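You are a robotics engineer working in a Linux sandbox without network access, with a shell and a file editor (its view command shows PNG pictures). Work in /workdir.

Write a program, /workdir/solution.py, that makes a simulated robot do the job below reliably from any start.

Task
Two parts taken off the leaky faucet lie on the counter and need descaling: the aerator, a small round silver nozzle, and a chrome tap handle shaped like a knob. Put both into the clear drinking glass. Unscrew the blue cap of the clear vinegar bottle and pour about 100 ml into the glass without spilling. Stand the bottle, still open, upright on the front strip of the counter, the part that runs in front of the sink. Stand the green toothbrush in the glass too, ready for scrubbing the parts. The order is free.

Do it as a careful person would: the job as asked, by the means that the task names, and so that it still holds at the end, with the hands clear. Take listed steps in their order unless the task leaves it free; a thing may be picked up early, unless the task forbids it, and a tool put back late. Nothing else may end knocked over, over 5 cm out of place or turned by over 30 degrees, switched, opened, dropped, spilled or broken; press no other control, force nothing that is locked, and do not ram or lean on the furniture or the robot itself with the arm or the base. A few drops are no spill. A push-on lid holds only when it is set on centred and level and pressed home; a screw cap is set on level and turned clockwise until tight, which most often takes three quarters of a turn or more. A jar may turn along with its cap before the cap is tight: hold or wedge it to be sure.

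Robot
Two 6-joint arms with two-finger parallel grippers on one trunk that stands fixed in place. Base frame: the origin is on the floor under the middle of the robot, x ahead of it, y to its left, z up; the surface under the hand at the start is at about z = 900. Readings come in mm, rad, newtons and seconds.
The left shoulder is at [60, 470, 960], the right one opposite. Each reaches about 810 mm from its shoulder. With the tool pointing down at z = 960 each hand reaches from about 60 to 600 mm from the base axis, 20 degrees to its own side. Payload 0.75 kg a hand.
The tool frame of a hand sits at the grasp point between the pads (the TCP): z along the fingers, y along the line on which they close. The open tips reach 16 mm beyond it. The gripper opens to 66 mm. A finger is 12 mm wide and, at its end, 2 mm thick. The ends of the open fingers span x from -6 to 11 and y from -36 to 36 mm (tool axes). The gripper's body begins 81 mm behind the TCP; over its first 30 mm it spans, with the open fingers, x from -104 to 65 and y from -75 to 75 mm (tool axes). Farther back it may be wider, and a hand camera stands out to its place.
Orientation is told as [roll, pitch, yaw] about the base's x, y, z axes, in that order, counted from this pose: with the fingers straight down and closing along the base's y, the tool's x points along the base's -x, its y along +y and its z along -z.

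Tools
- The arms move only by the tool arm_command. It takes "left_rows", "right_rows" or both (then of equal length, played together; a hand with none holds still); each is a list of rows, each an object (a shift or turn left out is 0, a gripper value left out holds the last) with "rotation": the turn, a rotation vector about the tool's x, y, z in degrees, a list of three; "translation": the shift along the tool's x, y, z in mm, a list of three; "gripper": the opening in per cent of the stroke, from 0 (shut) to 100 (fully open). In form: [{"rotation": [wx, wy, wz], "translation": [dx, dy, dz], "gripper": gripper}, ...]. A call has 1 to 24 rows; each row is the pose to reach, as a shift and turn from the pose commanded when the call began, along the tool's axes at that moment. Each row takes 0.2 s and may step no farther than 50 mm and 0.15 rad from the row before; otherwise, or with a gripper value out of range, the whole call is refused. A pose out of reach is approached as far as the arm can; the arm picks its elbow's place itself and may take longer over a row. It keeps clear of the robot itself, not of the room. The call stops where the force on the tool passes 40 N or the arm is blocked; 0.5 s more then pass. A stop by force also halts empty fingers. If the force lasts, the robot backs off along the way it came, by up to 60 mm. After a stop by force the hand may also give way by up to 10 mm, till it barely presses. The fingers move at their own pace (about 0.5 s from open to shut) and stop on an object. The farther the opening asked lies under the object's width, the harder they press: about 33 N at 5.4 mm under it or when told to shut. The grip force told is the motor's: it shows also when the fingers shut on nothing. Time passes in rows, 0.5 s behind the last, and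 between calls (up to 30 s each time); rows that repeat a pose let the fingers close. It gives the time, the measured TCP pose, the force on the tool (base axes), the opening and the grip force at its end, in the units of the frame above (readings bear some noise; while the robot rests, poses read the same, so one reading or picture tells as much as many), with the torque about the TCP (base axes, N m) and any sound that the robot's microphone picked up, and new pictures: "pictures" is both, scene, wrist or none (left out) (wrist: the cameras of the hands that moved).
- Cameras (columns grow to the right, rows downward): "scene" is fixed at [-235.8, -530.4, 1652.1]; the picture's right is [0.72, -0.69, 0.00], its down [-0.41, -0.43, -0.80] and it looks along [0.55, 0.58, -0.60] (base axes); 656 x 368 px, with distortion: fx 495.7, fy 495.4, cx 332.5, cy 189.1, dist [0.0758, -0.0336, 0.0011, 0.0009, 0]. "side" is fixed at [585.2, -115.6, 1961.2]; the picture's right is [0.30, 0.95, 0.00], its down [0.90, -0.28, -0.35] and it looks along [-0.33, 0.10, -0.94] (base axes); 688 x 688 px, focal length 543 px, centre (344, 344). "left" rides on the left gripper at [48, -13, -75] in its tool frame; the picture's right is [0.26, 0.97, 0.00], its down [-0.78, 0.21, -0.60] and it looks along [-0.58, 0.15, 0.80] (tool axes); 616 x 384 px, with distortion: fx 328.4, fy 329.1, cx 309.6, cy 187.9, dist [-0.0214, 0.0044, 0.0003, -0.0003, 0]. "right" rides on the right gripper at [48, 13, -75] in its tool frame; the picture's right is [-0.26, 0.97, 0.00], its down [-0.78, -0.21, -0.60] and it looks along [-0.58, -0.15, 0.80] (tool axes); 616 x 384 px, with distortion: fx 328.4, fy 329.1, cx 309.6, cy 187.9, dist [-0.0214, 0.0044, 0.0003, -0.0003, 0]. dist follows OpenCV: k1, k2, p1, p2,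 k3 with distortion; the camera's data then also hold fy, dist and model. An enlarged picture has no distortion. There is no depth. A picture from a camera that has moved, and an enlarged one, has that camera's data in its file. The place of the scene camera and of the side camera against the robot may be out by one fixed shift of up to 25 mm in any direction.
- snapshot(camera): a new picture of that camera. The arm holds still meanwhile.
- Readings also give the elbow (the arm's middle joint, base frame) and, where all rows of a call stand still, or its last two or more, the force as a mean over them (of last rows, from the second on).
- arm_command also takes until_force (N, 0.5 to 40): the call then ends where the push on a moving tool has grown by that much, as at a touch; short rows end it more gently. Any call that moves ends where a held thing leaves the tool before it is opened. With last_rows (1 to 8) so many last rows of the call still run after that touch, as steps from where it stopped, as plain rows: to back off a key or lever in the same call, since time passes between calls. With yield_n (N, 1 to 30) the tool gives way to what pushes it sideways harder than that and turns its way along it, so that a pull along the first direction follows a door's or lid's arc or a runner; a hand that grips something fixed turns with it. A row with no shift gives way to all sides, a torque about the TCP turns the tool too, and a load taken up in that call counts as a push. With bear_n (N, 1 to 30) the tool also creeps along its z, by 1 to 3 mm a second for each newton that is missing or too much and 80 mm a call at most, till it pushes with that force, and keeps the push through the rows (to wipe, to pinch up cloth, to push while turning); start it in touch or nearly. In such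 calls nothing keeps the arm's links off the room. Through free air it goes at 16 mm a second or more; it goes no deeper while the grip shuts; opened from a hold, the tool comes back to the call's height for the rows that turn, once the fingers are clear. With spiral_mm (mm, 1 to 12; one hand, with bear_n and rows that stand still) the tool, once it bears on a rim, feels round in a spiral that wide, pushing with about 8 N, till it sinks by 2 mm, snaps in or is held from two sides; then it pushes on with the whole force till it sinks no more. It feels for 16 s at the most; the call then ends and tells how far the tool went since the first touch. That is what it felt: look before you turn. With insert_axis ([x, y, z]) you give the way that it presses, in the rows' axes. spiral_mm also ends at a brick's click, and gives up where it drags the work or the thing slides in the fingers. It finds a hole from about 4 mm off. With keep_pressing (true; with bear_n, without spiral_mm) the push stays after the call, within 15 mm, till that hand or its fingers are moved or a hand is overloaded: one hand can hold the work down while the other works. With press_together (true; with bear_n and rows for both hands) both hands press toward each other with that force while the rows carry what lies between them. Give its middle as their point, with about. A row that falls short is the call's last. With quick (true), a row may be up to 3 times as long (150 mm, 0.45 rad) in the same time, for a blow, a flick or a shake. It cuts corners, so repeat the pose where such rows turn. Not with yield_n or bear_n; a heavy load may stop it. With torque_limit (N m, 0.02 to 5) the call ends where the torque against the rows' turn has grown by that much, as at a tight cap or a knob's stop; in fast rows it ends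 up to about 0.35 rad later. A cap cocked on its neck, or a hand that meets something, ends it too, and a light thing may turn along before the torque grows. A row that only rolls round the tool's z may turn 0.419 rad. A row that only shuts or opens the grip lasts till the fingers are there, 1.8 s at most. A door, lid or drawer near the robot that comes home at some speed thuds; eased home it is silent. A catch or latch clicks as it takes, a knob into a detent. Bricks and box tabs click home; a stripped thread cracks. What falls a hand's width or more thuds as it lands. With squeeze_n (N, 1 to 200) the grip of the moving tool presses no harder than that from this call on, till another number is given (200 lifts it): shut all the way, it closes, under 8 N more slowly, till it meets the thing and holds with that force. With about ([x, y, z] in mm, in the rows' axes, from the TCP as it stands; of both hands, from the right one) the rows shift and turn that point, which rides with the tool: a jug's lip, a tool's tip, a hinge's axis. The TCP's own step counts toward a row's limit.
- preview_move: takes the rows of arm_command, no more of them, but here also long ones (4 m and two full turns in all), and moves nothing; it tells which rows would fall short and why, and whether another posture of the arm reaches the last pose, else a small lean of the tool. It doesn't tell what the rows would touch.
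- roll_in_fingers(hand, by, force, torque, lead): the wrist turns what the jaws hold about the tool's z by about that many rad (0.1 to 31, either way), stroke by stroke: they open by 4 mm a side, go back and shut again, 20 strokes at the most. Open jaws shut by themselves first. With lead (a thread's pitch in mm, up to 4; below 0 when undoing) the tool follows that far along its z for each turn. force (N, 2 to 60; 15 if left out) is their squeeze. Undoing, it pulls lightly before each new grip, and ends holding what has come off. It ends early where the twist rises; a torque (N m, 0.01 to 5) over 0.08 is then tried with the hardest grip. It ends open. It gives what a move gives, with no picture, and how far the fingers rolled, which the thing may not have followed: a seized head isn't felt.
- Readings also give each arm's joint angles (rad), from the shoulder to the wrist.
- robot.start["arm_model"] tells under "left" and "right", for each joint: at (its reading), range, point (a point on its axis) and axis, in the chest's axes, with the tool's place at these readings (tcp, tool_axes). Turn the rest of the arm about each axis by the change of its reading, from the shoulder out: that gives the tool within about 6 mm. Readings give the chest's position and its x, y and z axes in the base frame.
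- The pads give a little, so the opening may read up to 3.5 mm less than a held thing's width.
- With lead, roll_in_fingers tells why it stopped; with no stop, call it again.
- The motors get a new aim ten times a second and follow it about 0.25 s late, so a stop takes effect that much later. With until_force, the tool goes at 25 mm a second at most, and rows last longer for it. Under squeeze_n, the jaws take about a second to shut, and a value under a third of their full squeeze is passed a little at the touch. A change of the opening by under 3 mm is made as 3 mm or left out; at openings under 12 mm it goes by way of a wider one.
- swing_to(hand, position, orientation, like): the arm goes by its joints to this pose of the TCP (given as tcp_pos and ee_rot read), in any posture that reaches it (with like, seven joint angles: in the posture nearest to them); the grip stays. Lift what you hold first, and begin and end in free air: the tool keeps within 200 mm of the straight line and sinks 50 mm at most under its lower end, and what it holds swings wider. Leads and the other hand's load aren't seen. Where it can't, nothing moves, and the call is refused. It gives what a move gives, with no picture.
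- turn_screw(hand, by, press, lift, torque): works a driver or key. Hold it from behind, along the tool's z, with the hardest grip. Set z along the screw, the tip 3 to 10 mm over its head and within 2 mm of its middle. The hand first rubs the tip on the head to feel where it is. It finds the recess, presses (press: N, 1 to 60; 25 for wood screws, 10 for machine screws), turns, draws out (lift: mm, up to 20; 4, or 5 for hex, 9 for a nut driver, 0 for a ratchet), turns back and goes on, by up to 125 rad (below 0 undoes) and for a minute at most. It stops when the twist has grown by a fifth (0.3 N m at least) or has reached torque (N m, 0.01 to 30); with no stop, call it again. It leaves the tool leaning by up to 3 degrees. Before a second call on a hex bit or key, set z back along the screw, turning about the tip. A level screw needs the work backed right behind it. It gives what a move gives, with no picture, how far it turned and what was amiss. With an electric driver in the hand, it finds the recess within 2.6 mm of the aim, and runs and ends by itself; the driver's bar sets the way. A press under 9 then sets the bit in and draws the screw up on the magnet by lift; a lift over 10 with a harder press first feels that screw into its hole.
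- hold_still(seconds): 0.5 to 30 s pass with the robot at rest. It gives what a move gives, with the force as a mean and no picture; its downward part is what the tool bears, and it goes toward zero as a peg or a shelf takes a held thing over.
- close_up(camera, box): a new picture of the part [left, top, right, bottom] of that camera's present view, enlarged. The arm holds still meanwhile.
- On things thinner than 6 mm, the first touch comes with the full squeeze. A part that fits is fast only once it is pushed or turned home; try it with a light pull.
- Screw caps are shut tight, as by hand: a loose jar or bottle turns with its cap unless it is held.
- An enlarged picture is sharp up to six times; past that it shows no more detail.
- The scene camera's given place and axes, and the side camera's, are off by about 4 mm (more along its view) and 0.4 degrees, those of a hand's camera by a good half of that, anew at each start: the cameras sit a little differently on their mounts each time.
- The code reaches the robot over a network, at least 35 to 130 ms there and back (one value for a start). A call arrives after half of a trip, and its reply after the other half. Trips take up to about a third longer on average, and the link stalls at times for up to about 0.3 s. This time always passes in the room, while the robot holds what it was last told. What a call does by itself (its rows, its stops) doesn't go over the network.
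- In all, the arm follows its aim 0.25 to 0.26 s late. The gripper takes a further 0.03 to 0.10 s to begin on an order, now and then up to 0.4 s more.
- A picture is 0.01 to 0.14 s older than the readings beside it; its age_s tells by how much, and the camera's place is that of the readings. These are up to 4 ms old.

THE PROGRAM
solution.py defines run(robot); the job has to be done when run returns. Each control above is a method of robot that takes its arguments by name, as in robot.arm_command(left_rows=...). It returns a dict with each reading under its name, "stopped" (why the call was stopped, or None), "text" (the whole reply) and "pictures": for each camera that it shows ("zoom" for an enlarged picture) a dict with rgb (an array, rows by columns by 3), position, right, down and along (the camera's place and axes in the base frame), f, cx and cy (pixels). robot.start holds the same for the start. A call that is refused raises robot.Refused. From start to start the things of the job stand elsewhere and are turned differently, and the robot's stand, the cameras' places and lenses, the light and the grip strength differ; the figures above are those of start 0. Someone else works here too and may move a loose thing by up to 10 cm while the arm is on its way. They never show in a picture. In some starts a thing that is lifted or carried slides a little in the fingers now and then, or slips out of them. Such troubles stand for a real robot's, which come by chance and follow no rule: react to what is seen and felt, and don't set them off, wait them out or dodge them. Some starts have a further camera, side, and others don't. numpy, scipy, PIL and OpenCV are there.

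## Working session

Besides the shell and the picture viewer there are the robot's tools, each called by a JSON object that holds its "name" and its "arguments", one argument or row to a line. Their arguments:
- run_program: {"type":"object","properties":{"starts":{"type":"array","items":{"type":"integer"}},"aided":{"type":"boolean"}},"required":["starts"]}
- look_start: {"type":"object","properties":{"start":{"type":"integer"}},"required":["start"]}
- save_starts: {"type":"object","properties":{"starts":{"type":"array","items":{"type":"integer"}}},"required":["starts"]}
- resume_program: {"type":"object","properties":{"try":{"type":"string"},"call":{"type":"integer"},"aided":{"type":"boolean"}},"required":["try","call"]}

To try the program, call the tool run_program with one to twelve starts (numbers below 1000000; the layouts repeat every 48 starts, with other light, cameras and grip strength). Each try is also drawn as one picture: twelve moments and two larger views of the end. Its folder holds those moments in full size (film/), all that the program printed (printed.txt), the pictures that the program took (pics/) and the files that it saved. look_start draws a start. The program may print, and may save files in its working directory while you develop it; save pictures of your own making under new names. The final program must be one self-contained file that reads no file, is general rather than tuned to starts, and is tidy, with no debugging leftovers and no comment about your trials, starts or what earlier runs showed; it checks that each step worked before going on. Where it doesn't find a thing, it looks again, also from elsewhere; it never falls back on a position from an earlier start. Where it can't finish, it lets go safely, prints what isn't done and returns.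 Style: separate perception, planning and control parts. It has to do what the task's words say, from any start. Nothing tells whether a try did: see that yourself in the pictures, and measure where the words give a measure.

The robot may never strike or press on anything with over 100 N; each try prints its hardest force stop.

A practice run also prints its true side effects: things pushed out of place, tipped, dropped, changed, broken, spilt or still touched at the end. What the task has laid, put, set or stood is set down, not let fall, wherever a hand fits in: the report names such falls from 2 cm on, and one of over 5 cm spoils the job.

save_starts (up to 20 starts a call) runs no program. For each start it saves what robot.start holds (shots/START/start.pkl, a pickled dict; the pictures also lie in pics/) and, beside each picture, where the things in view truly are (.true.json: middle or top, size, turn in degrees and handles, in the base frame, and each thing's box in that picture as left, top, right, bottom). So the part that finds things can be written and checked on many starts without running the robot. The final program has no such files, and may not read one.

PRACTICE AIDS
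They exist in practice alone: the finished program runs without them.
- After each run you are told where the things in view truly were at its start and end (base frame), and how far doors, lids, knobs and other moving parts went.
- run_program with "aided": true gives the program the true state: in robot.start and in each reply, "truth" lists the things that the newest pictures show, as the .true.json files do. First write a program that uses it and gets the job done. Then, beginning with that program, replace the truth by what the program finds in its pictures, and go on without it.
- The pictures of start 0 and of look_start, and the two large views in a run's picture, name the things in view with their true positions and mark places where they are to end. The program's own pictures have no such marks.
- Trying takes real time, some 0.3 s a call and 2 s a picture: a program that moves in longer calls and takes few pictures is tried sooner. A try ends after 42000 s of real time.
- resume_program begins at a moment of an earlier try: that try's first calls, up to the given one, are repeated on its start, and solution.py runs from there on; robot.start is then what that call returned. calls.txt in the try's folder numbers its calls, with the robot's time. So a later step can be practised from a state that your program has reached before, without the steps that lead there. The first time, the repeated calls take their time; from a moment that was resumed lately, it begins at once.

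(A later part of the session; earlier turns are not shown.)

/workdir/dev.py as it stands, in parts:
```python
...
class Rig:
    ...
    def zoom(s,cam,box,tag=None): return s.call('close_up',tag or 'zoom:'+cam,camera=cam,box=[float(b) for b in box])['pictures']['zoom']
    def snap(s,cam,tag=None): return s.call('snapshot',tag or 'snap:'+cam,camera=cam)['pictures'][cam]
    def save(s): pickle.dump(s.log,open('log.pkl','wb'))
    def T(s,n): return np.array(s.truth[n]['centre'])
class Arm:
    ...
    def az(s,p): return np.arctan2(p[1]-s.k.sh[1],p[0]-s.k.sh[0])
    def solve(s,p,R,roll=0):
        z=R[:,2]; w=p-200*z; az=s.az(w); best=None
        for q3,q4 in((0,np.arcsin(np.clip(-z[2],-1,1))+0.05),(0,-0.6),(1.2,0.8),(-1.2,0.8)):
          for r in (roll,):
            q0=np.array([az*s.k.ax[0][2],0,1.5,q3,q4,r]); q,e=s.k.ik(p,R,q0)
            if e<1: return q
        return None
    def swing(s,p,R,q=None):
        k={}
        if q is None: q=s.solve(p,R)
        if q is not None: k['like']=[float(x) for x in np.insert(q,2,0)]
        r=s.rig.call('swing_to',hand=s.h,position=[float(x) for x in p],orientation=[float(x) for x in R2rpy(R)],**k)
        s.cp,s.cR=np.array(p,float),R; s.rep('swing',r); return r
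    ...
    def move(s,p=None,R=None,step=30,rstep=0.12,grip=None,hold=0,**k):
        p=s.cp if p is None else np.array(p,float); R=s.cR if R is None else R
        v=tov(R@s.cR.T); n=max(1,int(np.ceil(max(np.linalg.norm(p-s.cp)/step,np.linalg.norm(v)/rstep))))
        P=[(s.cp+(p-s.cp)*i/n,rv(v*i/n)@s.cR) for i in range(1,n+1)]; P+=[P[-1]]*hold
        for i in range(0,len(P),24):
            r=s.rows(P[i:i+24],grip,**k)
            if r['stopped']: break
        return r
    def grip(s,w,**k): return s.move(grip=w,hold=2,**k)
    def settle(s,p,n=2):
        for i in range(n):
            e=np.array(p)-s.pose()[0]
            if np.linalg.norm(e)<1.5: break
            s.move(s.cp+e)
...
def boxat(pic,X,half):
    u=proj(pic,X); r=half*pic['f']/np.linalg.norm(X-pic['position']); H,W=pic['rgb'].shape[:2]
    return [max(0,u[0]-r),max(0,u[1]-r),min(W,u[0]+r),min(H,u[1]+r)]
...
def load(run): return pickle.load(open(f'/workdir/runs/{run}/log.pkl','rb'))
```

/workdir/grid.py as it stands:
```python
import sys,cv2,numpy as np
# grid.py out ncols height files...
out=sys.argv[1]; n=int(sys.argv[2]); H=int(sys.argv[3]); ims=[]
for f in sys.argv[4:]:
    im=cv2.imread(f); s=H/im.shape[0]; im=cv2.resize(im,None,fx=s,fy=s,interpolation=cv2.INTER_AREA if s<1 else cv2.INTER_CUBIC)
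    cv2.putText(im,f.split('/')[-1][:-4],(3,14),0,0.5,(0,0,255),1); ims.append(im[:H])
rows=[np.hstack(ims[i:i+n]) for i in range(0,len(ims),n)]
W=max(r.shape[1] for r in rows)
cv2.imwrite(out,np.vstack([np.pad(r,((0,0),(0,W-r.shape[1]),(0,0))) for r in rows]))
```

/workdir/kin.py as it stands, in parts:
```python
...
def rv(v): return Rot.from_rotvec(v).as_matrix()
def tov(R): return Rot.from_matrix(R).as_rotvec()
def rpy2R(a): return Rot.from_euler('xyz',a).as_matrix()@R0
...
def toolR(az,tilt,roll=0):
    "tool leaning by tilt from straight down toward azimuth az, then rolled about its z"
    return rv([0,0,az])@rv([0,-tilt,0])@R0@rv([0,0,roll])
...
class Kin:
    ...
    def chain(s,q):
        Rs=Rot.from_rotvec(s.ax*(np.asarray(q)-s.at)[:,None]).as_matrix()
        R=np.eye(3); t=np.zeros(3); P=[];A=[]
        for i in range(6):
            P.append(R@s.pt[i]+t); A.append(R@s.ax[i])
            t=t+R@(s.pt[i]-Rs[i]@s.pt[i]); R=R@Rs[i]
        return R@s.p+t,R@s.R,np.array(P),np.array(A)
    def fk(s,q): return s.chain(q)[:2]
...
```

```bash
cd /workdir; cat > solution.py <<'E'
import sys; sys.path.insert(0,'/workdir')
from dev import *
def run(robot):
    g=Rig(robot); L,R=g.arm['left'],g.arm['right']
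    a=g.T('aerator'); gl=g.T('glass'); h=g.T('cold tap handle')
    R.grip(45)
    R.swing(a+[0,0,130],toolR(R.az(a),0)); g.snap('right')
    R.move(a+[0,0,50]); R.settle(a+[0,0,50]); g.snap('right')
    R.move(R.cp+[0,0,-34],step=10); g.snap('right')
    g.zoom('side',boxat(robot.start['pictures']['side'],a,60))
    R.grip(0); g.snap('right'); 
    R.move(R.cp+[0,0,150]); pic=g.snap('right'); print(g.truth['aerator'])
    top=gl+[0,0,55]
    R.move(top+[0,0,40],toolR(R.az(gl),np.radians(12))); R.settle(top+[0,0,40]); g.snap('right')
    R.move(R.cp+[0,0,-35],step=10);g.snap('right'); print(g.truth['aerator'],g.truth['glass'])
    g.zoom('scene',boxat(robot.start['pictures']['scene'],top,90))
    r=R.grip(32); print(r['text'])
    R.move(R.cp+[0,0,60]); g.snap('right')
    R.swing(h+[0,0,130],toolR(R.az(h),0));g.snap('right'); print(g.truth['aerator'],g.truth['glass'])
    g.save()
E
```

```text
(no output)
```

{"name": "run_program", "arguments": {
  "starts": [0],
  "aided": true
}}

```text
start 0: the program ran to its end; ended at 22 s after 26 calls; force stops 0; side effects: none; picture: runs/007_start0/film.png
truly, at the start (base frame, mm): aerator middle [295.0, -256.0, 905.0], turned 157.0 degrees; glass middle [434.0, -65.0, 955.0], turned -43.0 degrees; cold tap handle middle [427.0, -187.0, 924.0], turned 129.0 degrees; vinegar bottle middle [413.0, 64.0, 1009.0], turned -51.0 degrees; counter front strip top [385.0, -100.0, 900.0], turned -90.0 degrees; toothbrush middle [345.0, 217.0, 908.0], turned 114.0 degrees; scrubbing brush middle [560.0, 388.0, 942.0], turned -87.0 degrees; vinegar bottle cap middle [413.0, 64.0, 1113.0], turned -51.0 degrees
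truly, at the end (base frame, mm): aerator middle [436.0, -63.0, 921.0], turned 162.0 degrees; glass middle [433.0, -66.0, 955.0], turned -43.0 degrees; cold tap handle middle [427.0, -187.0, 924.0], turned 129.0 degrees; vinegar bottle middle [413.0, 64.0, 1009.0], turned -51.0 degrees; counter front strip top [385.0, -100.0, 900.0], turned -90.0 degrees; toothbrush middle [345.0, 217.0, 908.0], turned 114.0 degrees; vinegar bottle cap middle [413.0, 64.0, 1113.0], turned -51.0 degrees; scrubbing brush middle [560.0, 388.0, 942.0], turned -87.0 degrees; flat screwdriver middle [665.0, -475.0, 913.0], turned -156.0 degrees; spout outlet middle [856.0, -144.0, 1037.0], turned to 0.0 degrees (shut 0.0, open 0.0)
truly, parts that move: right sink cupboard door turns from 0 (shut) to 100 (open) degrees: 0 at the start, 0 to 0 on the way, 0 at the end; spout outlet turns from 0 (shut) to 0 (open) degrees: 0 at the start, 0 to 0 on the way, 0 at the end
03] w 22.0 33.1  
{'name': 'aerator', 'centre': [295.0, -254.0, 1041.0], 'size': [25.0, 25.0, 10.0], 'yaw': 157.0, 'tilt': 2, 'foot_top_z': [1035.0, 1047.0]}
right rows t=14.1 p [ 434.4  -69.3 1043.4] err [ 0.4 -4.3 -6.6] [-0.5  0.6 -0.3] F [-17.  -18.7 -10.7] M [0.25, -0.23, -0.02] w 22.0 33.2  
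right rows t=14.9 p [ 433.9  -63.6 1050.7] err [ 0.3 -2.9 -5.9] [-0.4  0.6 -0.2] F [-17.3 -19.9 -11.7] M [0.3, -0.13, 0.02] w 22.0 33.0  
right rows t=15.8 p [ 434.   -63.4 1050.4] err [ 0.3 -1.3 -5.5] [-0.5  0.6 -0.2] F [2.9 3.1 5.7] M [-0.17, 0.26, 0.06] w 22.0 32.9  
right rows t=17.4 p [435.2 -61.7 993.5] err [  1.5   0.4 -27.4] [-2.1  2.1 -0.2] F [21.1 21.6  6.2] M [-0.2, 0.33, 0.06] w 22.0 32.7  
{'name': 'aerator', 'centre': [435.0, -63.0, 974.0], 'size': [25.0, 25.0, 10.0], 'yaw': 162.0, 'tilt': 9, 'foot_top_z': [967.0, 982.0]} {'name': 'glass', 'centre': [434.0, -65.0, 955.0], 'size': [72.0, 70.0, 110.0], 'yaw': -43.0, 'tilt': 0, 'foot_top_z': [900.0, 1010.0]}
right rows t=19.2 p [434.7 -61.7 997. ] err [  1.    0.4 -23.9] [-1.8  1.7 -0.2] F [16.3 15.4  2.7] M [-0.05, 0.13, 0.04] w 28.7 0.1  
clock: 19.2
left_tcp_pos: [300.7, 470.2, 1157.7]
left_ee_rot: [0.002, 0.007, 0.002]
left_wrist_force: [0.1, -0.9, 0.8]
left_mean force: [-0.61, -0.06, -0.13]
left_moment: [-0.04, 0.07, -0.01]
left_grip_width: 65.9
left_gripper_force: 0.1
left_joint angles: [0.002, -0.335, 0.0, 1.585, -0.002, 1.901, 0.002]
left_elbow: [17.0, 469.9, 1263.0]
right_tcp_pos: [434.7, -61.7, 997.0]
right_ee_rot: [0.001, -0.166, 0.822]
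right_wrist_force: [16.3, 15.4, 2.7]
right_mean force: [15.78, 16.43, 3.72]
right_moment: [-0.05, 0.13, 0.04]
right_grip_width: 28.7
right_gripper_force: 0.1
right_joint angles: [0.827, 0.618, 0.0, 0.873, 0.0, 1.487, 0.005]
right_elbow: [210.0, -306.2, 1170.0]
right joints allow a turn about the tool's z of: [2.967, -2.967]
chest position: [0.1, -0.0, 960.0]
chest axes: [[1.0, 0.0, 0.0], [0.0, 1.0, 0.0], [0.0, 0.0, 1.0]]
right rows t=20.2 p [ 433.   -64.2 1073.7] err [-0.7 -2.1 -7.2] [-0.4  0.6 -0.2] F [-16.4 -18.4 -10.8] M [0.19, -0.14, 0.01] w 31.9 0.1  
right swing t=21.9 p [ 428.8 -183.  1033.4] err [  1.8   4.  -20.6] [-1.5  2.   0.2] F [17.9 14.8  6. ] M [-0.13, 0.31, 0.02] w 31.9 0.1  
{'name': 'aerator', 'centre': [436.0, -63.0, 921.0], 'size': [25.0, 25.0, 10.0], 'yaw': 162.0, 'tilt': 0, 'foot_top_z': [916.0, 926.0]} {'name': 'glass', 'centre': [433.0, -66.0, 955.0], 'size': [72.0, 70.0, 110.0], 'yaw': -43.0, 'tilt': 0, 'foot_top_z': [900.0, 1010.0]}
```

```bash
cd /workdir; grep -E "^right (rows|swing)" runs/007_start0/printed.txt | head -12; python3 grid.py v/a.png 3 330 $(ls runs/007_start0/pics/*.png | tail -n +5 | head -9)
```

```text
right rows t=1.4 p [ 300.2 -470.6 1158.8] err [0. 0. 0.] [0. 0. 0.] F [ 0.9 -1.7  0.9] M [-0.03, 0.07, 0.05] w 45.0 0.1  
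right swing t=3.1 p [ 295.5 -257.9 1035.5] err [ 0.5 -1.9  0.5] [ 0.1  0.1 -0.2] F [0.3 0.3 5.7] M [-0.28, 0.24, 0.0] w 45.0 0.0  
right rows t=4.5 p [ 293.2 -258.1  956.6] err [-1.8 -2.1  1.6] [ 0.1  0.1 -0.1] F [-0.2 -0.1  6.4] M [-0.18, 0.23, -0.03] w 45.0 0.0  
right rows t=5.4 p [ 293.2 -258.1  950.9] err [-3.6 -4.2 -2.5] [-0.2  0.4 -0.1] F [-4.8 -5.6  2.3] M [-0.18, 0.27, 0.0] w 45.0 0.0  
right rows t=6.3 p [ 296.1 -255.6  953.7] err [-2.5 -3.8 -3.8] [-0.2  0.4 -0.1] F [-8.2 -8.9 -4.5] M [0.22, -0.2, -0.01] w 45.0 0.0  
right rows t=7.9 p [ 297.3 -252.5  924.1] err [-1.3 -0.7  0.6] [ 0.1  0.1 -0.1] F [ 0.3 -0.5  7. ] M [-0.2, 0.23, 0.03] w 45.0 0.0  
right rows t=9.7 p [ 297.1 -252.5  923.6] err [-1.5 -0.7  0.1] [ 0.1  0.1 -0.1] F [-2.3 -2.7  7.2] M [-0.07, 0.16, -0.01] w 22.0 32.7  
right rows t=11.6 p [ 298.8 -251.3 1058.3] err [  0.2   0.5 -15.2] [-1.5  1.8 -0.1] F [ 1.3  2.9 -7.3] M [0.2, -0.19, -0.03] w 22.0 33.1  
right rows t=14.1 p [ 434.4  -69.3 1043.4] err [ 0.4 -4.3 -6.6] [-0.5  0.6 -0.3] F [-17.  -18.7 -10.7] M [0.25, -0.23, -0.02] w 22.0 33.2  
right rows t=14.9 p [ 433.9  -63.6 1050.7] err [ 0.3 -2.9 -5.9] [-0.4  0.6 -0.2] F [-17.3 -19.9 -11.7] M [0.3, -0.13, 0.02] w 22.0 33.0  
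right rows t=15.8 p [ 434.   -63.4 1050.4] err [ 0.3 -1.3 -5.5] [-0.5  0.6 -0.2] F [2.9 3.1 5.7] M [-0.17, 0.26, 0.06] w 22.0 32.9  
right rows t=17.4 p [435.2 -61.7 993.5] err [  1.5   0.4 -27.4] [-2.1  2.1 -0.2] F [21.1 21.6  6.2] M [-0.2, 0.33, 0.06] w 22.0 32.7  
```

View /workdir/v/a.png

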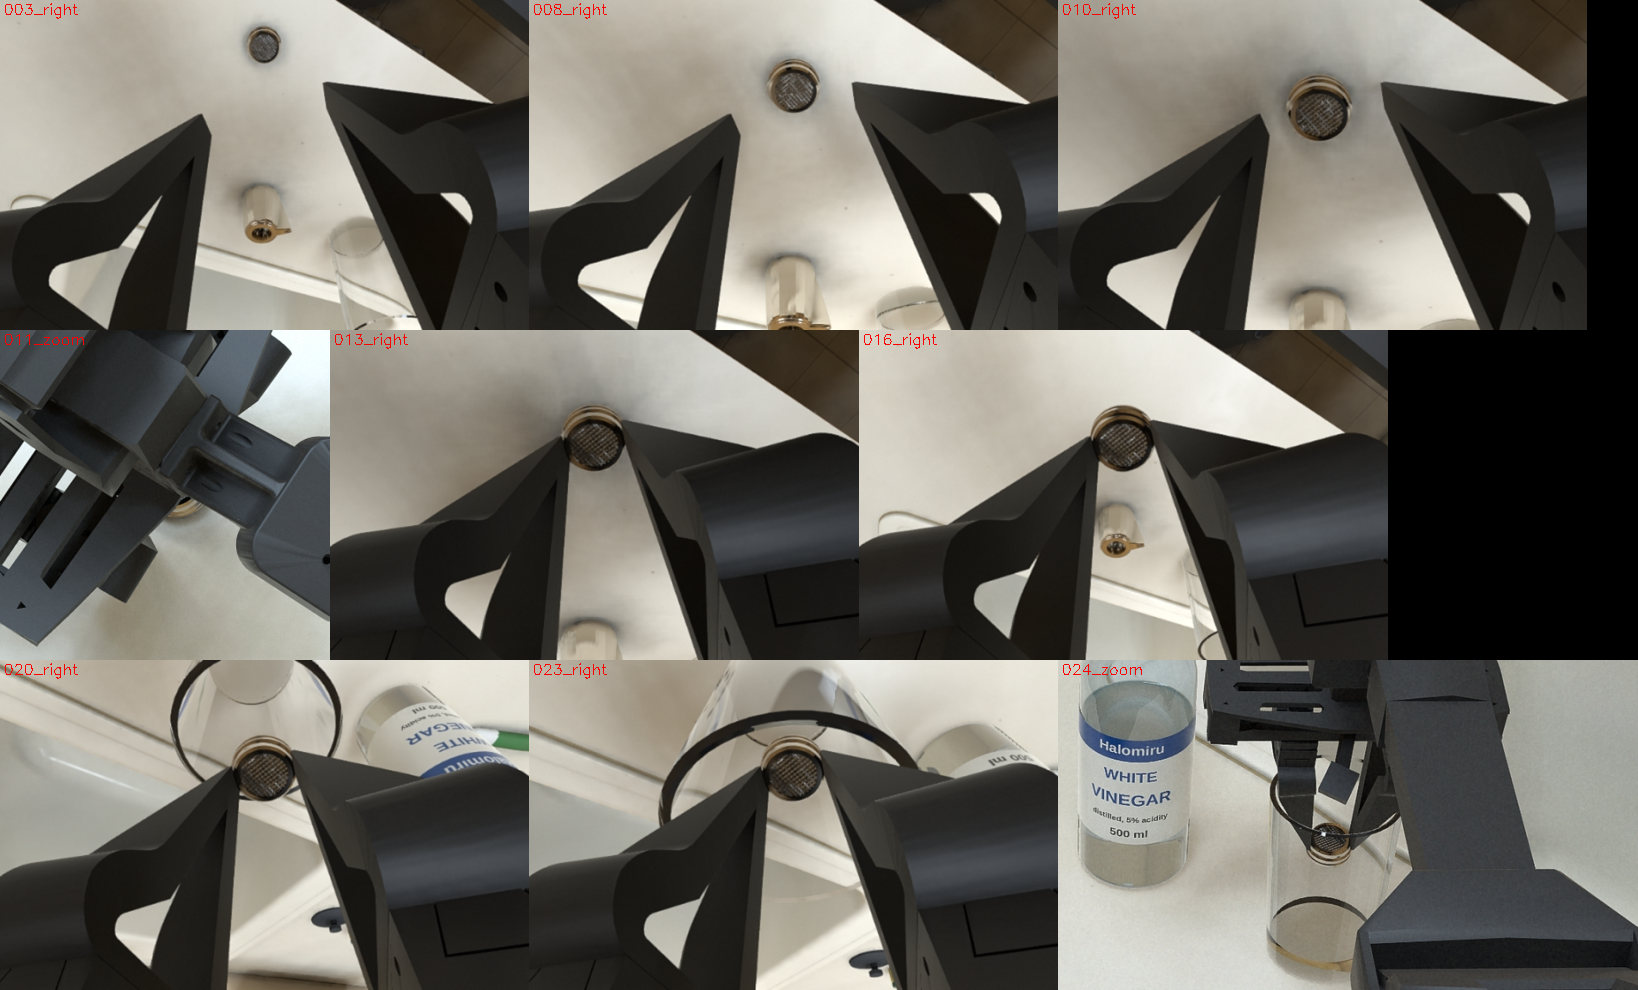

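```bash
cd /workdir; python3 - <<'E'
from dev import *
log=load('007_start0'); st=pickle.load(open('shots/0/start.pkl','rb')); k=Kin(st,'right')
for e in log[::5]:
    p,R=k.fk(np.array(e['right_joint angles'])[J]); print(p-e['right_tcp_pos'],np.degrees(tov(R@rpy2R(e['right_ee_rot']).T)).round(2))
E
cat > solution.py <<'E'
import sys; sys.path.insert(0,'/workdir')
from dev import *
def run(robot):
    g=Rig(robot); rng=np.random.default_rng(int(abs(robot.start['pictures']['scene']['position'][0])))
    objs=np.array([g.T(n) for n in ('aerator','glass','cold tap handle','vinegar bottle','toothbrush')])
    for h,sg in(('right',-1),('left',1)):
        A=g.arm[h]; home=(A.cp.copy(),A.cR.copy()); q0=A.q(); n=0
        while n<16:
            look=objs[:4].mean(0)*[1,1,0]+[rng.normal(0,20),rng.normal(0,50),930]
            el=np.radians(rng.uniform(25,85)); az=A.az(look)+rng.uniform(-0.9,0.9); d=rng.uniform(300,480)
            v=np.array([np.cos(el)*np.cos(az),np.cos(el)*np.sin(az),-np.sin(el)])
            cam=look-d*v
            flip=rng.random()<0.4
            R=toolR(az,np.pi/2-el+(0.45 if flip else -0.45),0)
            if flip: R=R@rv([0,0,np.pi])
            R=rv(v*rng.uniform(-1,1)*(1.4 if flip else 0.7))@R
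            p=cam-R@[48,0,-75]
            if p[2]<1190 and p[0]>200 or p[2]<1100 or p[0]<130 or p[1]*sg<-200: continue
            q=A.solve(p,R)
            if q is None or np.any(q<A.k.rng[:,0]+.15) or np.any(q>A.k.rng[:,1]-.15) or abs(q[4])<0.25: continue
            try: A.swing(p,R,q)
            except robot.Refused as e: print('refused',e); continue
            g.log[-1]['qc']=q; g.log[-1]['hand']=h
            g.snap(h); n+=1
            for i in range(3):
                q2=q+rng.choice([-1,1],6)*0.035*(1 if i<2 else 0.3)
                pp,RR=A.k.fk(q2); A.move(pp,RR,step=15); q=q2
                g.log[-1]['qc']=q; g.log[-1]['hand']=h
            g.snap(h)
        A.swing(home[0]+[0,0,60],home[1],q0)
    g.save()
E
```

```text
[ 0.2 -0.2 -0. ] [ 0.  -0.  -0.1]
[-0.   0.2 -0.4] [-0.1  0.1  0. ]
[ 0.4 -0.   0.5] [ 0.  -0.1  0. ]
[-0.2  0.1 -0.5] [-0.  0.  0.]
[ 0.1  0.1 -0.4] [0.  0.  0.1]
[ 0.1 -0.1 -0.1] [-0.  0. -0.]
```

{"name": "run_program", "arguments": {
  "starts": [0,5,6,16],
  "aided": true
}}

```text
start 0: the program ran to its end; ended at 207 s after 194 calls; force stops 0; side effects: none; picture: runs/008_start0/film.png
truly, at the start (base frame, mm): aerator middle [295.0, -256.0, 905.0], turned 157.0 degrees; glass middle [434.0, -65.0, 955.0], turned -43.0 degrees; cold tap handle middle [427.0, -187.0, 924.0], turned 129.0 degrees; vinegar bottle middle [413.0, 64.0, 1009.0], turned -51.0 degrees; counter front strip top [385.0, -100.0, 900.0], turned -90.0 degrees; toothbrush middle [345.0, 217.0, 908.0], turned 114.0 degrees; scrubbing brush middle [560.0, 388.0, 942.0], turned -87.0 degrees; vinegar bottle cap middle [413.0, 64.0, 1113.0], turned -51.0 degrees
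truly, at the end (base frame, mm): aerator middle [295.0, -256.0, 905.0], turned 157.0 degrees; glass middle [434.0, -65.0, 955.0], turned -43.0 degrees; cold tap handle middle [427.0, -187.0, 924.0], turned 129.0 degrees; vinegar bottle middle [413.0, 64.0, 1009.0], turned -51.0 degrees; counter front strip top [385.0, -100.0, 900.0], turned -90.0 degrees; toothbrush middle [345.0, 217.0, 908.0], turned 114.0 degrees; scrubbing brush middle [560.0, 388.0, 942.0], turned -87.0 degrees; vinegar bottle cap middle [413.0, 64.0, 1113.0], turned -51.0 degrees
.5] M [-0.35, 0.04, -0.14] w 65.9 0.1  
left rows t=178.8 p [ 241.2   16.  1233.7] err [ -1.2  -6.3 -14.3] [ 1.7  0.9 -0.2] F [-0.2 -3.6  3. ] M [0.25, 0.28, 0.13] w 65.9 0.1  
left swing t=183.6 p [ 191.8   77.8 1103.2] err [ 0.1 -0.7 -1.5] [-0.   0.4 -0.1] F [ 1.4 -1.8  6.1] M [-0.22, 0.12, -0.21] w 65.9 0.2  
left rows t=185.1 p [ 208.8   81.6 1098.8] err [-3.   1.  -6.5] [ 0.4  0.6 -0.1] F [ -1.3  15.9 -10. ] M [-0.29, 0.15, -0.14] w 65.9 0.0  
left rows t=185.9 p [ 203.1   74.6 1100. ] err [  0.2  -4.8 -12.8] [2.  0.9 0. ] F [  1.8 -17.3   7.3] M [0.23, 0.17, 0.14] w 65.9 0.1  
left rows t=186.8 p [ 204.1   77.4 1095.7] err [-1.3 -5.5 -7.9] [ 0.9  0.1 -0.6] F [  0.6 -10.9   6. ] M [-0.2, -0.18, -0.24] w 65.9 0.1  
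left swing t=188.9 p [ 170.3   45.2 1123. ] err [ 0.6  0.5 -2.4] [-0.3  0.6  0.3] F [ 0.  -2.2  6.1] M [0.01, 0.18, 0.04] w 65.9 0.0  
left rows t=190.2 p [ 153.5   25.4 1119.5] err [ 1.7  2.3 -8. ] [1.4 0.3 0.4] F [ 2.7 12.3 -3. ] M [0.17, 0.07, 0.3] w 65.9 0.0  
left rows t=191.5 p [ 135.6   11.3 1136.3] err [  0.1  -3.6 -22.9] [ 3.4 -0.4  0.5] F [ 0.1  0.8 -7.9] M [0.1, 0.09, 0.26] w 65.9 0.1  
left rows t=192.4 p [ 130.2    8.2 1135.6] err [  1.2  -3.5 -13.6] [ 2.2 -0.4  0.3] F [-1.5 -5.2 -1.1] M [0.06, -0.22, 0.26] w 65.9 0.0  
left swing t=196.2 p [ 268.3   76.4 1228.5] err [  3.1  -7.  -21.7] [ 2.7  1.1 -0.2] F [-0.2 -0.8 -9.4] M [0.25, -0.02, 0.01] w 65.9 0.2  
left rows t=197.6 p [ 268.4   91.8 1256.6] err [  4.   -8.3 -19.2] [2.2 1.4 0.2] F [ -1.2  -1.  -10.9] M [-0.18, -0.23, 0.12] w 65.9 0.0  
left rows t=198.4 p [ 261.3   91.8 1263.2] err [ 1.5  1.1 -6.1] [0.7 0.4 0.3] F [ -7.1  12.1 -16.6] M [-0.32, -0.07, 0.0] w 65.9 0.1  
left rows t=199.3 p [ 257.2   87.4 1257.8] err [ 2.3  1.2 -1.4] [0.1 0.  0.5] F [-1.6  4.8 -2. ] M [-0.21, -0.23, 0.11] w 65.9 0.2  
left swing t=200.7 p [ 342.2   17.3 1194.1] err [-1.7  0.7 -9.8] [1.4 0.7 0. ] F [-12.4  13.5 -10.8] M [0.31, 0.04, -0.09] w 65.9 0.1  
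left rows t=202.2 p [ 338.9    8.4 1214.3] err [  7.4  -5.1 -25.8] [2.5 2.2 0.3] F [-1.7  2.9 -9.3] M [-0.02, 0.14, -0.04] w 65.9 0.1  
left rows t=203.2 p [ 318.8   10.6 1217.6] err [  9.2  -6.8 -17.6] [1.4 1.5 0.5] F [ 12.4 -15.5  11.2] M [-0.32, -0.02, 0.07] w 65.9 0.0  
left rows t=204.1 p [ 313.    10.  1222.1] err [  7.2  -7.1 -24. ] [ 2.4  2.1 -0. ] F [ 6.1 -6.7  0.3] M [0.15, 0.22, -0.16] w 65.9 0.0  
left swing t=206.8 p [ 307.7  468.8 1213. ] err [ 7.4 -1.4 -4.7] [-0.2  0.7 -0.1] F [12.9 -0.9 12.7] M [-0.08, -0.3, -0.02] w 65.9 0.1

start 5: the program ran to its end; ended at 190 s after 194 calls; force stops 0; side effects: none; picture: runs/008_start5/film.png
truly, at the start (base frame, mm): aerator middle [396.0, -139.0, 905.0], turned -102.0 degrees; glass middle [455.0, -17.0, 955.0], turned 114.0 degrees; cold tap handle middle [421.0, -235.0, 924.0], turned 13.0 degrees; vinegar bottle middle [371.0, 154.0, 1009.0], turned 125.0 degrees; counter front strip top [385.0, 0.0, 900.0], turned -90.0 degrees; toothbrush middle [431.0, 305.0, 908.0], turned -128.0 degrees; vinegar bottle cap middle [371.0, 154.0, 1113.0], turned 125.0 degrees; scrubbing brush middle [560.0, 399.0, 942.0], turned -87.0 degrees
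truly, at the end (base frame, mm): aerator middle [396.0, -139.0, 905.0], turned -102.0 degrees; glass middle [455.0, -17.0, 955.0], turned 114.0 degrees; cold tap handle middle [421.0, -235.0, 924.0], turned 13.0 degrees; vinegar bottle middle [371.0, 154.0, 1009.0], turned 125.0 degrees; counter front strip top [385.0, 0.0, 900.0], turned -90.0 degrees; toothbrush middle [431.0, 305.0, 908.0], turned -128.0 degrees; vinegar bottle cap middle [371.0, 154.0, 1113.0], turned 125.0 degrees; scrubbing brush middle [560.0, 399.0, 942.0], turned -87.0 degrees
0.09, -0.43] w 65.9 0.0  
left rows t=161.3 p [ 188.5   19.  1087.4] err [ 2.   2.1 -1.1] [0.  0.3 0.5] F [1.2 3.8 2.6] M [-0.07, -0.09, 0.13] w 65.9 0.1  
left swing t=166.6 p [ 407.7  124.3 1183. ] err [  5.4  -5.7 -24.3] [ 1.6  2.8 -0.1] F [ 2.8 -2.1 -7.6] M [-0.07, 0.11, 0.0] w 65.9 0.1  
left rows t=167.8 p [ 405.   117.6 1173.6] err [ 0.8  0.7 -3.3] [ 0.2  0.3 -0.1] F [ 3.9 -0.9  8. ] M [0.18, 0.35, -0.22] w 65.9 0.0  
left rows t=169.1 p [ 425.1  129.7 1183.4] err [  4.7  -5.2 -26. ] [ 1.9  2.6 -0.5] F [ 2.9 -0.8 -6.4] M [0.15, 0.23, -0.18] w 65.9 0.0  
left rows t=169.8 p [ 427.9  133.  1184.8] err [  5.   -3.8 -14.7] [ 1.1  1.1 -0.1] F [ 5.9 -6.6  0.8] M [-0.14, -0.37, 0.18] w 65.9 0.0  
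left swing t=174.1 p [ 263.2   87.6 1252.3] err [ 0.5 -1.5 -4.6] [ 0.6  0.3 -0.2] F [ -1.9  24.9 -21.7] M [-0.27, -0.1, -0.31] w 65.9 0.0  
left rows t=175.1 p [ 267.3   95.  1242.2] err [  0.2 -12.5 -14.1] [ 1.8  0.5 -0.6] F [  4.1 -24.7  18. ] M [-0.2, -0.31, -0.19] w 65.9 0.1  
left rows t=176.2 p [ 262.5   88.5 1251.7] err [-0.1 -0.6 -5.2] [1.2 0.7 0.1] F [ -2.8  23.1 -19.8] M [0.09, 0.2, -0.04] w 65.9 0.0  
left rows t=176.9 p [ 260.2   87.5 1251.8] err [ 1.8 -5.  -7.2] [ 1.   0.6 -0.3] F [ 2.8 -4.6  4.8] M [-0.22, -0.1, -0.34] w 65.9 0.1  
left swing t=180.3 p [ 295.5   62.6 1212. ] err [  5.6  -7.  -18.4] [ 2.   1.  -0.4] F [ 12.8 -17.1  14.7] M [0.45, 0.1, -0.15] w 65.9 0.0  
left rows t=181.3 p [ 309.9   78.  1217.7] err [  3.5  -7.4 -16.8] [ 1.8  1.9 -0.4] F [ 12.9 -15.7  13.8] M [0.27, 0.33, -0.14] w 65.9 0.1  
left rows t=182.2 p [ 326.5   92.8 1218.2] err [-1.5 -1.2 -7.9] [ 0.6  1.  -0.1] F [-10.1  10.2 -14.8] M [-0.38, -0.1, 0.08] w 65.9 0.0  
left rows t=182.9 p [ 331.9   93.4 1213.3] err [-1.4  0.5 -5.7] [ 0.9  0.6 -0. ] F [-11.6   9.4 -12.2] M [-0.03, -0.13, 0.12] w 65.9 0.0  
left swing t=185.0 p [ 148.2  190.5 1123.6] err [-0.7 -5.1 -6.7] [1.2 0.5 0.3] F [  0.8 -13.5   6.6] M [-0.35, 0.16, -0.22] w 65.9 0.0  
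left rows t=186.0 p [ 135.1  198.5 1134.8] err [  0.5  -3.2 -11.1] [ 1.7 -0.5  0.2] F [ 2.3 -2.8 -8.1] M [-0.38, -0.13, -0.18] w 65.9 0.0  
left rows t=186.9 p [ 120.8  206.1 1150.9] err [  0.1  -3.2 -10.4] [ 2.3 -0.3 -0.1] F [ 1.8 -2.8 -8.5] M [-0.33, -0.09, -0.16] w 65.9 0.1  
left rows t=187.7 p [ 119.   205.  1151.5] err [-0.3 -0.5 -5.2] [1.2 0.4 0.5] F [ 0.  -4.1  3.5] M [0.36, 0.11, 0.24] w 65.9 0.1  
left swing t=190.4 p [ 299.5  469.2 1215. ] err [-0.8 -0.6 -3.4] [0.3 0.5 0.1] F [-11.2  -0.1 -16.3] M [0.11, -0.4, 0.07] w 65.9 0.1

start 6: the program ran to its end; ended at 205 s after 195 calls; force stops 0; side effects: none; picture: runs/008_start6/film.png
truly, at the start (base frame, mm): aerator middle [340.0, -168.0, 905.0], turned -65.0 degrees; glass middle [393.0, 11.0, 955.0], turned -144.0 degrees; cold tap handle middle [374.0, -107.0, 924.0], turned 82.0 degrees; vinegar bottle middle [424.0, 112.0, 1009.0], turned 90.0 degrees; counter front strip top [385.0, -50.0, 900.0], turned -90.0 degrees; toothbrush middle [386.0, 357.0, 908.0], turned -157.0 degrees; scrubbing brush middle [560.0, 514.0, 942.0], turned -87.0 degrees; vinegar bottle cap middle [424.0, 112.0, 1113.0], turned 90.0 degrees
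truly, at the end (base frame, mm): aerator middle [340.0, -168.0, 905.0], turned -65.0 degrees; glass middle [393.0, 11.0, 955.0], turned -144.0 degrees; cold tap handle middle [374.0, -107.0, 924.0], turned 82.0 degrees; vinegar bottle middle [424.0, 112.0, 1009.0], turned 90.0 degrees; counter front strip top [385.0, -50.0, 900.0], turned -90.0 degrees; toothbrush middle [386.0, 357.0, 908.0], turned -157.0 degrees; scrubbing brush middle [560.0, 514.0, 942.0], turned -87.0 degrees; vinegar bottle cap middle [424.0, 112.0, 1113.0], turned 90.0 degrees
-7.3] M [0.09, -0.2, 0.32] w 66.0 0.0  
left rows t=176.5 p [ 169.4  149.7 1127.4] err [  0.8  -2.6 -13.9] [ 2.3 -0.7  0.4] F [-0.9 -3.4 -8.3] M [0.07, -0.2, 0.19] w 66.0 0.0  
left swing t=181.1 p [ 256.1   32.5 1194.7] err [-1.1 -2.2 -4.8] [ 0.2  0.4 -0.2] F [ -6.9  11.5 -11.7] M [-0.34, -0.06, -0.05] w 66.0 0.0  
left rows t=182.3 p [ 238.3   25.  1187.7] err [ 1.5  1.2 -4.2] [0.8 0.3 0.5] F [ -9.3  20.4 -18.9] M [-0.29, -0.15, 0.12] w 66.0 0.1  
left rows t=183.6 p [ 218.5    9.2 1199.9] err [  4.8  -8.4 -22.6] [2.7 0.9 0.6] F [ 10.6 -24.3  17.3] M [0.32, 0.01, 0.06] w 66.0 0.0  
left rows t=184.4 p [ 218.8   10.4 1195.3] err [  1.8  -7.5 -18.5] [2.  0.7 0. ] F [ 0.9 -3.  -4.1] M [-0.2, -0.14, 0.06] w 66.0 0.0  
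left swing t=187.7 p [ 180.1    2.9 1162.9] err [ -0.7  -8.3 -21.9] [2.4 0.5 0.4] F [ -3.5 -24.2   7.6] M [0.13, 0.16, 0.3] w 66.0 0.1  
left rows t=189.2 p [ 198.2    8.  1192.1] err [ -2.8  -9.7 -25.2] [ 3.6  0.3 -0. ] F [-0.9 -8.3 -1.7] M [0.19, 0.09, 0.29] w 66.0 0.2  
left rows t=190.3 p [ 187.4   -2.1 1209. ] err [  0.3  -0.7 -10.4] [1.2 0.5 0.3] F [ 2.2 17.2 -9.1] M [0.14, 0.23, 0.3] w 66.0 0.1  
left rows t=191.1 p [ 189.    -3.  1209.2] err [-1.9 -1.8 -6.2] [ 0.9  0.1 -0.2] F [  2.1  20.6 -10.8] M [-0.22, -0.16, -0.24] w 66.0 0.0  
left swing t=193.0 p [ 187.1  109.5 1169.8] err [  0.4  -8.5 -12.4] [ 2.   0.1 -0.6] F [  1.2 -17.3   9. ] M [-0.24, -0.14, -0.12] w 66.0 0.0  
left rows t=194.2 p [ 181.4   99.5 1179. ] err [-0.8  1.4 -5.1] [ 1.2  0.6 -0.2] F [ -0.9  15.3 -10.5] M [0.3, 0.17, 0.12] w 66.0 0.1  
left rows t=195.5 p [ 165.7   83.1 1156.5] err [ 1.7  1.6 -1.4] [ 0.1 -0.1  0.4] F [ 0.7 -0.4  6.4] M [0.34, -0.02, 0.16] w 66.0 0.1  
left rows t=196.4 p [ 159.5   78.7 1148.5] err [ 1.2  1.6 -1.4] [0.1 0.1 0.3] F [ 1.  -0.7  6.6] M [0.31, -0.07, 0.13] w 66.0 0.1  
left swing t=199.1 p [ 314.6   48.7 1180.9] err [  1.5  -7.1 -19. ] [2.1 1.3 0. ] F [  5.6 -15.6   8.9] M [0.24, 0.25, 0.16] w 66.0 0.0  
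left rows t=200.5 p [ 293.2   50.  1203. ] err [  2.4  -6.1 -22.1] [2.9 0.9 0. ] F [ 2.4 -1.2 -8.1] M [-0.29, -0.2, -0.07] w 66.0 0.0  
left rows t=201.8 p [ 298.4   57.8 1238.5] err [  1.1  -8.  -22.5] [ 2.7  1.5 -0.2] F [ 1.8 -4.9 -3.1] M [0.32, 0.16, 0.09] w 66.0 0.0  
left rows t=202.7 p [ 295.3   56.4 1239.3] err [ 2.5 -4.6 -9.9] [1.  0.3 0.2] F [ 4.8 -8.9  6. ] M [-0.21, -0.2, -0.08] w 66.0 0.1  
left swing t=205.2 p [ 307.2  469.5 1209. ] err [ 7.1 -0.4 -9.6] [ 0.1  1.7 -0.3] F [ 3.2 -0.3 -6.5] M [0.07, -0.33, 0.02] w 66.0 0.1

start 16: the program ran to its end; ended at 179 s after 195 calls; force stops 0; side effects: none; picture: runs/008_start16/film.png
truly, at the start (base frame, mm): aerator middle [420.0, -51.0, 905.0], turned 42.0 degrees; glass middle [417.0, 32.0, 955.0], turned -126.0 degrees; cold tap handle middle [275.0, -102.0, 924.0], turned 162.0 degrees; vinegar bottle middle [381.0, 157.0, 1009.0], turned 114.0 degrees; counter front strip top [385.0, 0.0, 900.0], turned -90.0 degrees; toothbrush middle [407.0, 270.0, 908.0], turned 11.0 degrees; vinegar bottle cap middle [381.0, 157.0, 1113.0], turned 114.0 degrees; scrubbing brush middle [560.0, 533.0, 942.0], turned -87.0 degrees
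truly, at the end (base frame, mm): aerator middle [420.0, -51.0, 905.0], turned 42.0 degrees; glass middle [417.0, 32.0, 955.0], turned -126.0 degrees; cold tap handle middle [275.0, -102.0, 924.0], turned 162.0 degrees; vinegar bottle middle [381.0, 157.0, 1009.0], turned 114.0 degrees; counter front strip top [385.0, 0.0, 900.0], turned -90.0 degrees; toothbrush middle [407.0, 270.0, 908.0], turned 11.0 degrees; vinegar bottle cap middle [381.0, 157.0, 1113.0], turned 114.0 degrees; scrubbing brush middle [560.0, 533.0, 942.0], turned -87.0 degrees
57.2  189.9 1129.1] err [ -0.3  -3.7 -11.2] [ 2.  -0.4  0. ] F [ 3.  -3.1 -8.2] M [-0.11, -0.03, -0.45] w 66.0 0.1  
left swing t=155.1 p [ 245.6   76.6 1194. ] err [-0.  -0.6 -5.5] [ 0.7  0.1 -0.1] F [ -9.5  16.6 -16.1] M [-0.36, -0.28, 0.05] w 66.0 0.1  
left rows t=156.1 p [ 229.9   66.4 1188.3] err [ 2.9  1.1 -5.8] [0.6 0.2 0.4] F [ -7.8  17.9 -16.8] M [-0.36, -0.23, 0.12] w 66.0 0.0  
left rows t=157.3 p [ 210.6   51.5 1201. ] err [  4.8  -6.7 -23. ] [3.2 1.1 0.4] F [ 1.6 -3.1 -3.6] M [0.44, 0.06, -0.01] w 66.0 0.0  
left rows t=158.1 p [ 210.7   51.6 1201. ] err [  2.3  -7.  -14.5] [1.5 0.4 0.2] F [  6.6 -15.5  12.6] M [-0.11, -0.13, 0.09] w 66.0 0.0  
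left swing t=160.9 p [ 197.   121.3 1146. ] err [ 1.1 -3.5 -9.9] [1.2 0.6 0.7] F [ -0.4 -13.3   4.2] M [0.1, 0.05, 0.43] w 66.0 0.2  
left rows t=162.1 p [ 204.6  123.1 1171.7] err [ -0.8  -4.7 -16.1] [ 2.3  0.4 -0. ] F [-2.9 -3.5 -7.2] M [0.13, 0.12, 0.41] w 66.0 0.2  
left rows t=163.1 p [ 221.7  131.1 1166.6] err [-0.7 -2.4 -0.5] [-0.5  0.7 -0.3] F [-0.7  0.2  5.2] M [-0.09, 0.24, -0.37] w 66.0 0.0  
left rows t=163.8 p [ 219.2  129.9 1164.9] err [ 1.8 -1.7 -8.3] [1.4 0.1 0.3] F [ 1.6  1.9 -3.2] M [0.04, -0.16, -0.06] w 66.0 0.1  
refused it found no way there; nothing moved
left swing t=166.3 p [ 357.5  175.3 1190.1] err [-0.7 -1.5 -4.4] [ 0.9  0.1 -0.5] F [-14.5  17.  -18.6] M [-0.24, -0.33, -0.06] w 66.0 0.0  
left rows t=167.3 p [ 347.3  177.  1184.6] err [  6.1  -6.4 -15. ] [1.3 1.4 0.3] F [ 15.6 -17.4  13.7] M [-0.39, -0.24, -0.11] w 66.0 0.0  
left rows t=168.2 p [ 348.5  200.2 1190.7] err [  4.9  -9.8 -14. ] [ 1.5  1.3 -0.7] F [ 13.9 -18.3  14.2] M [-0.32, -0.21, -0.21] w 66.0 0.1  
left rows t=169.1 p [ 342.3  202.  1192.3] err [  6.1  -7.4 -13.2] [1.7 1.1 0.3] F [ 6.2 -6.6  2.5] M [-0.21, -0.36, 0.0] w 66.0 0.1  
left swing t=172.7 p [ 314.5   57.5 1258.7] err [ 2.2 -0.5 -5.7] [ 0.8  0.2 -0.2] F [ 3.5 -3.2  9.6] M [0.46, 0.11, 0.02] w 66.0 0.1  
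left rows t=173.9 p [ 290.8   51.8 1266.8] err [  8.4 -10.  -22.3] [2.4 1.5 0.5] F [  0.4  -0.3 -10. ] M [-0.3, -0.26, 0.12] w 66.0 0.0  
left rows t=174.9 p [ 274.5   60.4 1272. ] err [  7.6 -10.5 -16.9] [ 1.9  0.8 -0.1] F [ 11.1 -19.   18. ] M [-0.39, -0.11, -0.07] w 66.0 0.1  
left rows t=175.6 p [ 267.6   59.7 1272.5] err [  6.2  -7.  -14. ] [1.7 0.8 0.2] F [ 4.  -6.5  4.1] M [-0.11, -0.14, 0.05] w 66.0 0.0  
left swing t=178.5 p [ 308.   469.  1212.6] err [ 7.8 -0.9 -5.9] [-0.1  1.2  0. ] F [12.8 -1.6 11.4] M [-0.08, -0.42, 0.01] w 66.0 0.0
```

```bash
cd /workdir; cat > plot.py <<'E'
import cv2,numpy as np
def panel(series,title='',W=480,H=300,line=False):
    im=np.full((H,W,3),255,np.uint8); X=np.concatenate([np.asarray(s[0],float) for s in series]); Y=np.concatenate([np.asarray(s[1],float) for s in series])
    ok=np.isfinite(X)&np.isfinite(Y); x0,x1,y0,y1=X[ok].min(),X[ok].max()+1e-9,Y[ok].min(),Y[ok].max()+1e-9
    f=lambda x,y:(int(50+(x-x0)/(x1-x0)*(W-60)),int(H-20-(y-y0)/(y1-y0)*(H-40)))
    for t in np.linspace(0,1,5):
        y=y0+t*(y1-y0); cv2.line(im,f(x0,y),f(x1,y),(225,225,225)); cv2.putText(im,'%.4g'%y,(0,f(x0,y)[1]),0,.35,(0,0,0))
        x=x0+t*(x1-x0); cv2.line(im,f(x,y0),f(x,y1),(225,225,225)); cv2.putText(im,'%.4g'%x,(f(x,y0)[0]-20,H-5),0,.35,(0,0,0))
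    C=[(0,0,220),(220,0,0),(0,150,0),(0,140,255),(180,0,180),(160,160,0),(0,0,0),(120,120,120)]
    for i,(x,y) in enumerate(series):
        P=[f(a,b) for a,b in zip(x,y) if np.isfinite(a) and np.isfinite(b)]
        for p in P: cv2.circle(im,p,2,C[i%8],-1)
        if line and P: cv2.polylines(im,[np.array(P)],False,C[i%8])
    cv2.putText(im,title,(60,14),0,.5,(0,0,0)); return im
def show(ps,n,out='v/a.png'):
    ps=list(ps)
    while len(ps)%n: ps.append(ps[0]*0)
    cv2.imwrite(out,np.vstack([np.hstack(ps[i:i+n]) for i in range(0,len(ps),n)]))
E
cat > ja.py <<'E'
from dev import *; from plot import *
st=pickle.load(open('shots/0/start.pkl','rb')); D=[]
for s in (0,5,6,16):
    log=load(f'008_start{s}')
    for h in('left','right'):
        k=Kin(st,h); prev=None
        for e in log:
            if e.get('hand')!=h: continue
            q=np.array(e[h+'_joint angles'])[J]; qc=e['qc']
            if prev is not None and np.abs(q-qc).max()<.2:
                p,R,P,A=k.chain(q)
                lever=lambda c:np.array([np.cross(c-P[j],[0,0,-1])@A[j] for j in range(6)])
                g=lever((P[1]+P[2])/2)*[0,1,0,0,0,0]*0.8+lever((P[2]+P[4])/2)*[0,1,1,0,0,0]*0.8+lever(P[4]+R[:,2]*100)*[0,1,1,1,1,0]*0.9
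                D.append((s,h,q-qc,q-prev,g*9.81e-3))
            prev=q
E_=np.degrees([d[2] for d in D]); dq=np.degrees([d[3] for d in D]); G=np.array([d[4] for d in D])
show([panel([(G[m,j]+np.random.randn(m.sum())*.003,E_[m,j]) for m in(dq[:,j]>.4,dq[:,j]<-.4)],f'joint {j} err vs grav (red +dq)') for j in range(6)],3)
for j in range(6):
    for sg in(1,-1):
        m=dq[:,j]*sg>.4; A=np.c_[np.ones(m.sum()),G[m,j]]; c=np.linalg.lstsq(A,E_[m,j],rcond=None)[0]; print(j,sg,c.round(3).tolist(),(E_[m,j]-A@c).std().round(3))
E
python3 ja.py
```

```text
0 1 [-0.184, 0.0] 0.164
0 -1 [0.144, 0.0] 0.255
1 1 [-0.413, 0.081] 0.237
1 -1 [0.641, 0.257] 0.181
2 1 [0.727, -0.192] 0.324
2 -1 [0.026, 0.212] 0.295
3 1 [-0.207, 0.443] 0.222
3 -1 [0.207, 0.468] 0.224
4 1 [-0.267, 0.256] 0.239
4 -1 [0.247, 0.254] 0.272
5 1 [-0.201, 0.0] 0.27
5 -1 [0.2, 0.0] 0.247
```

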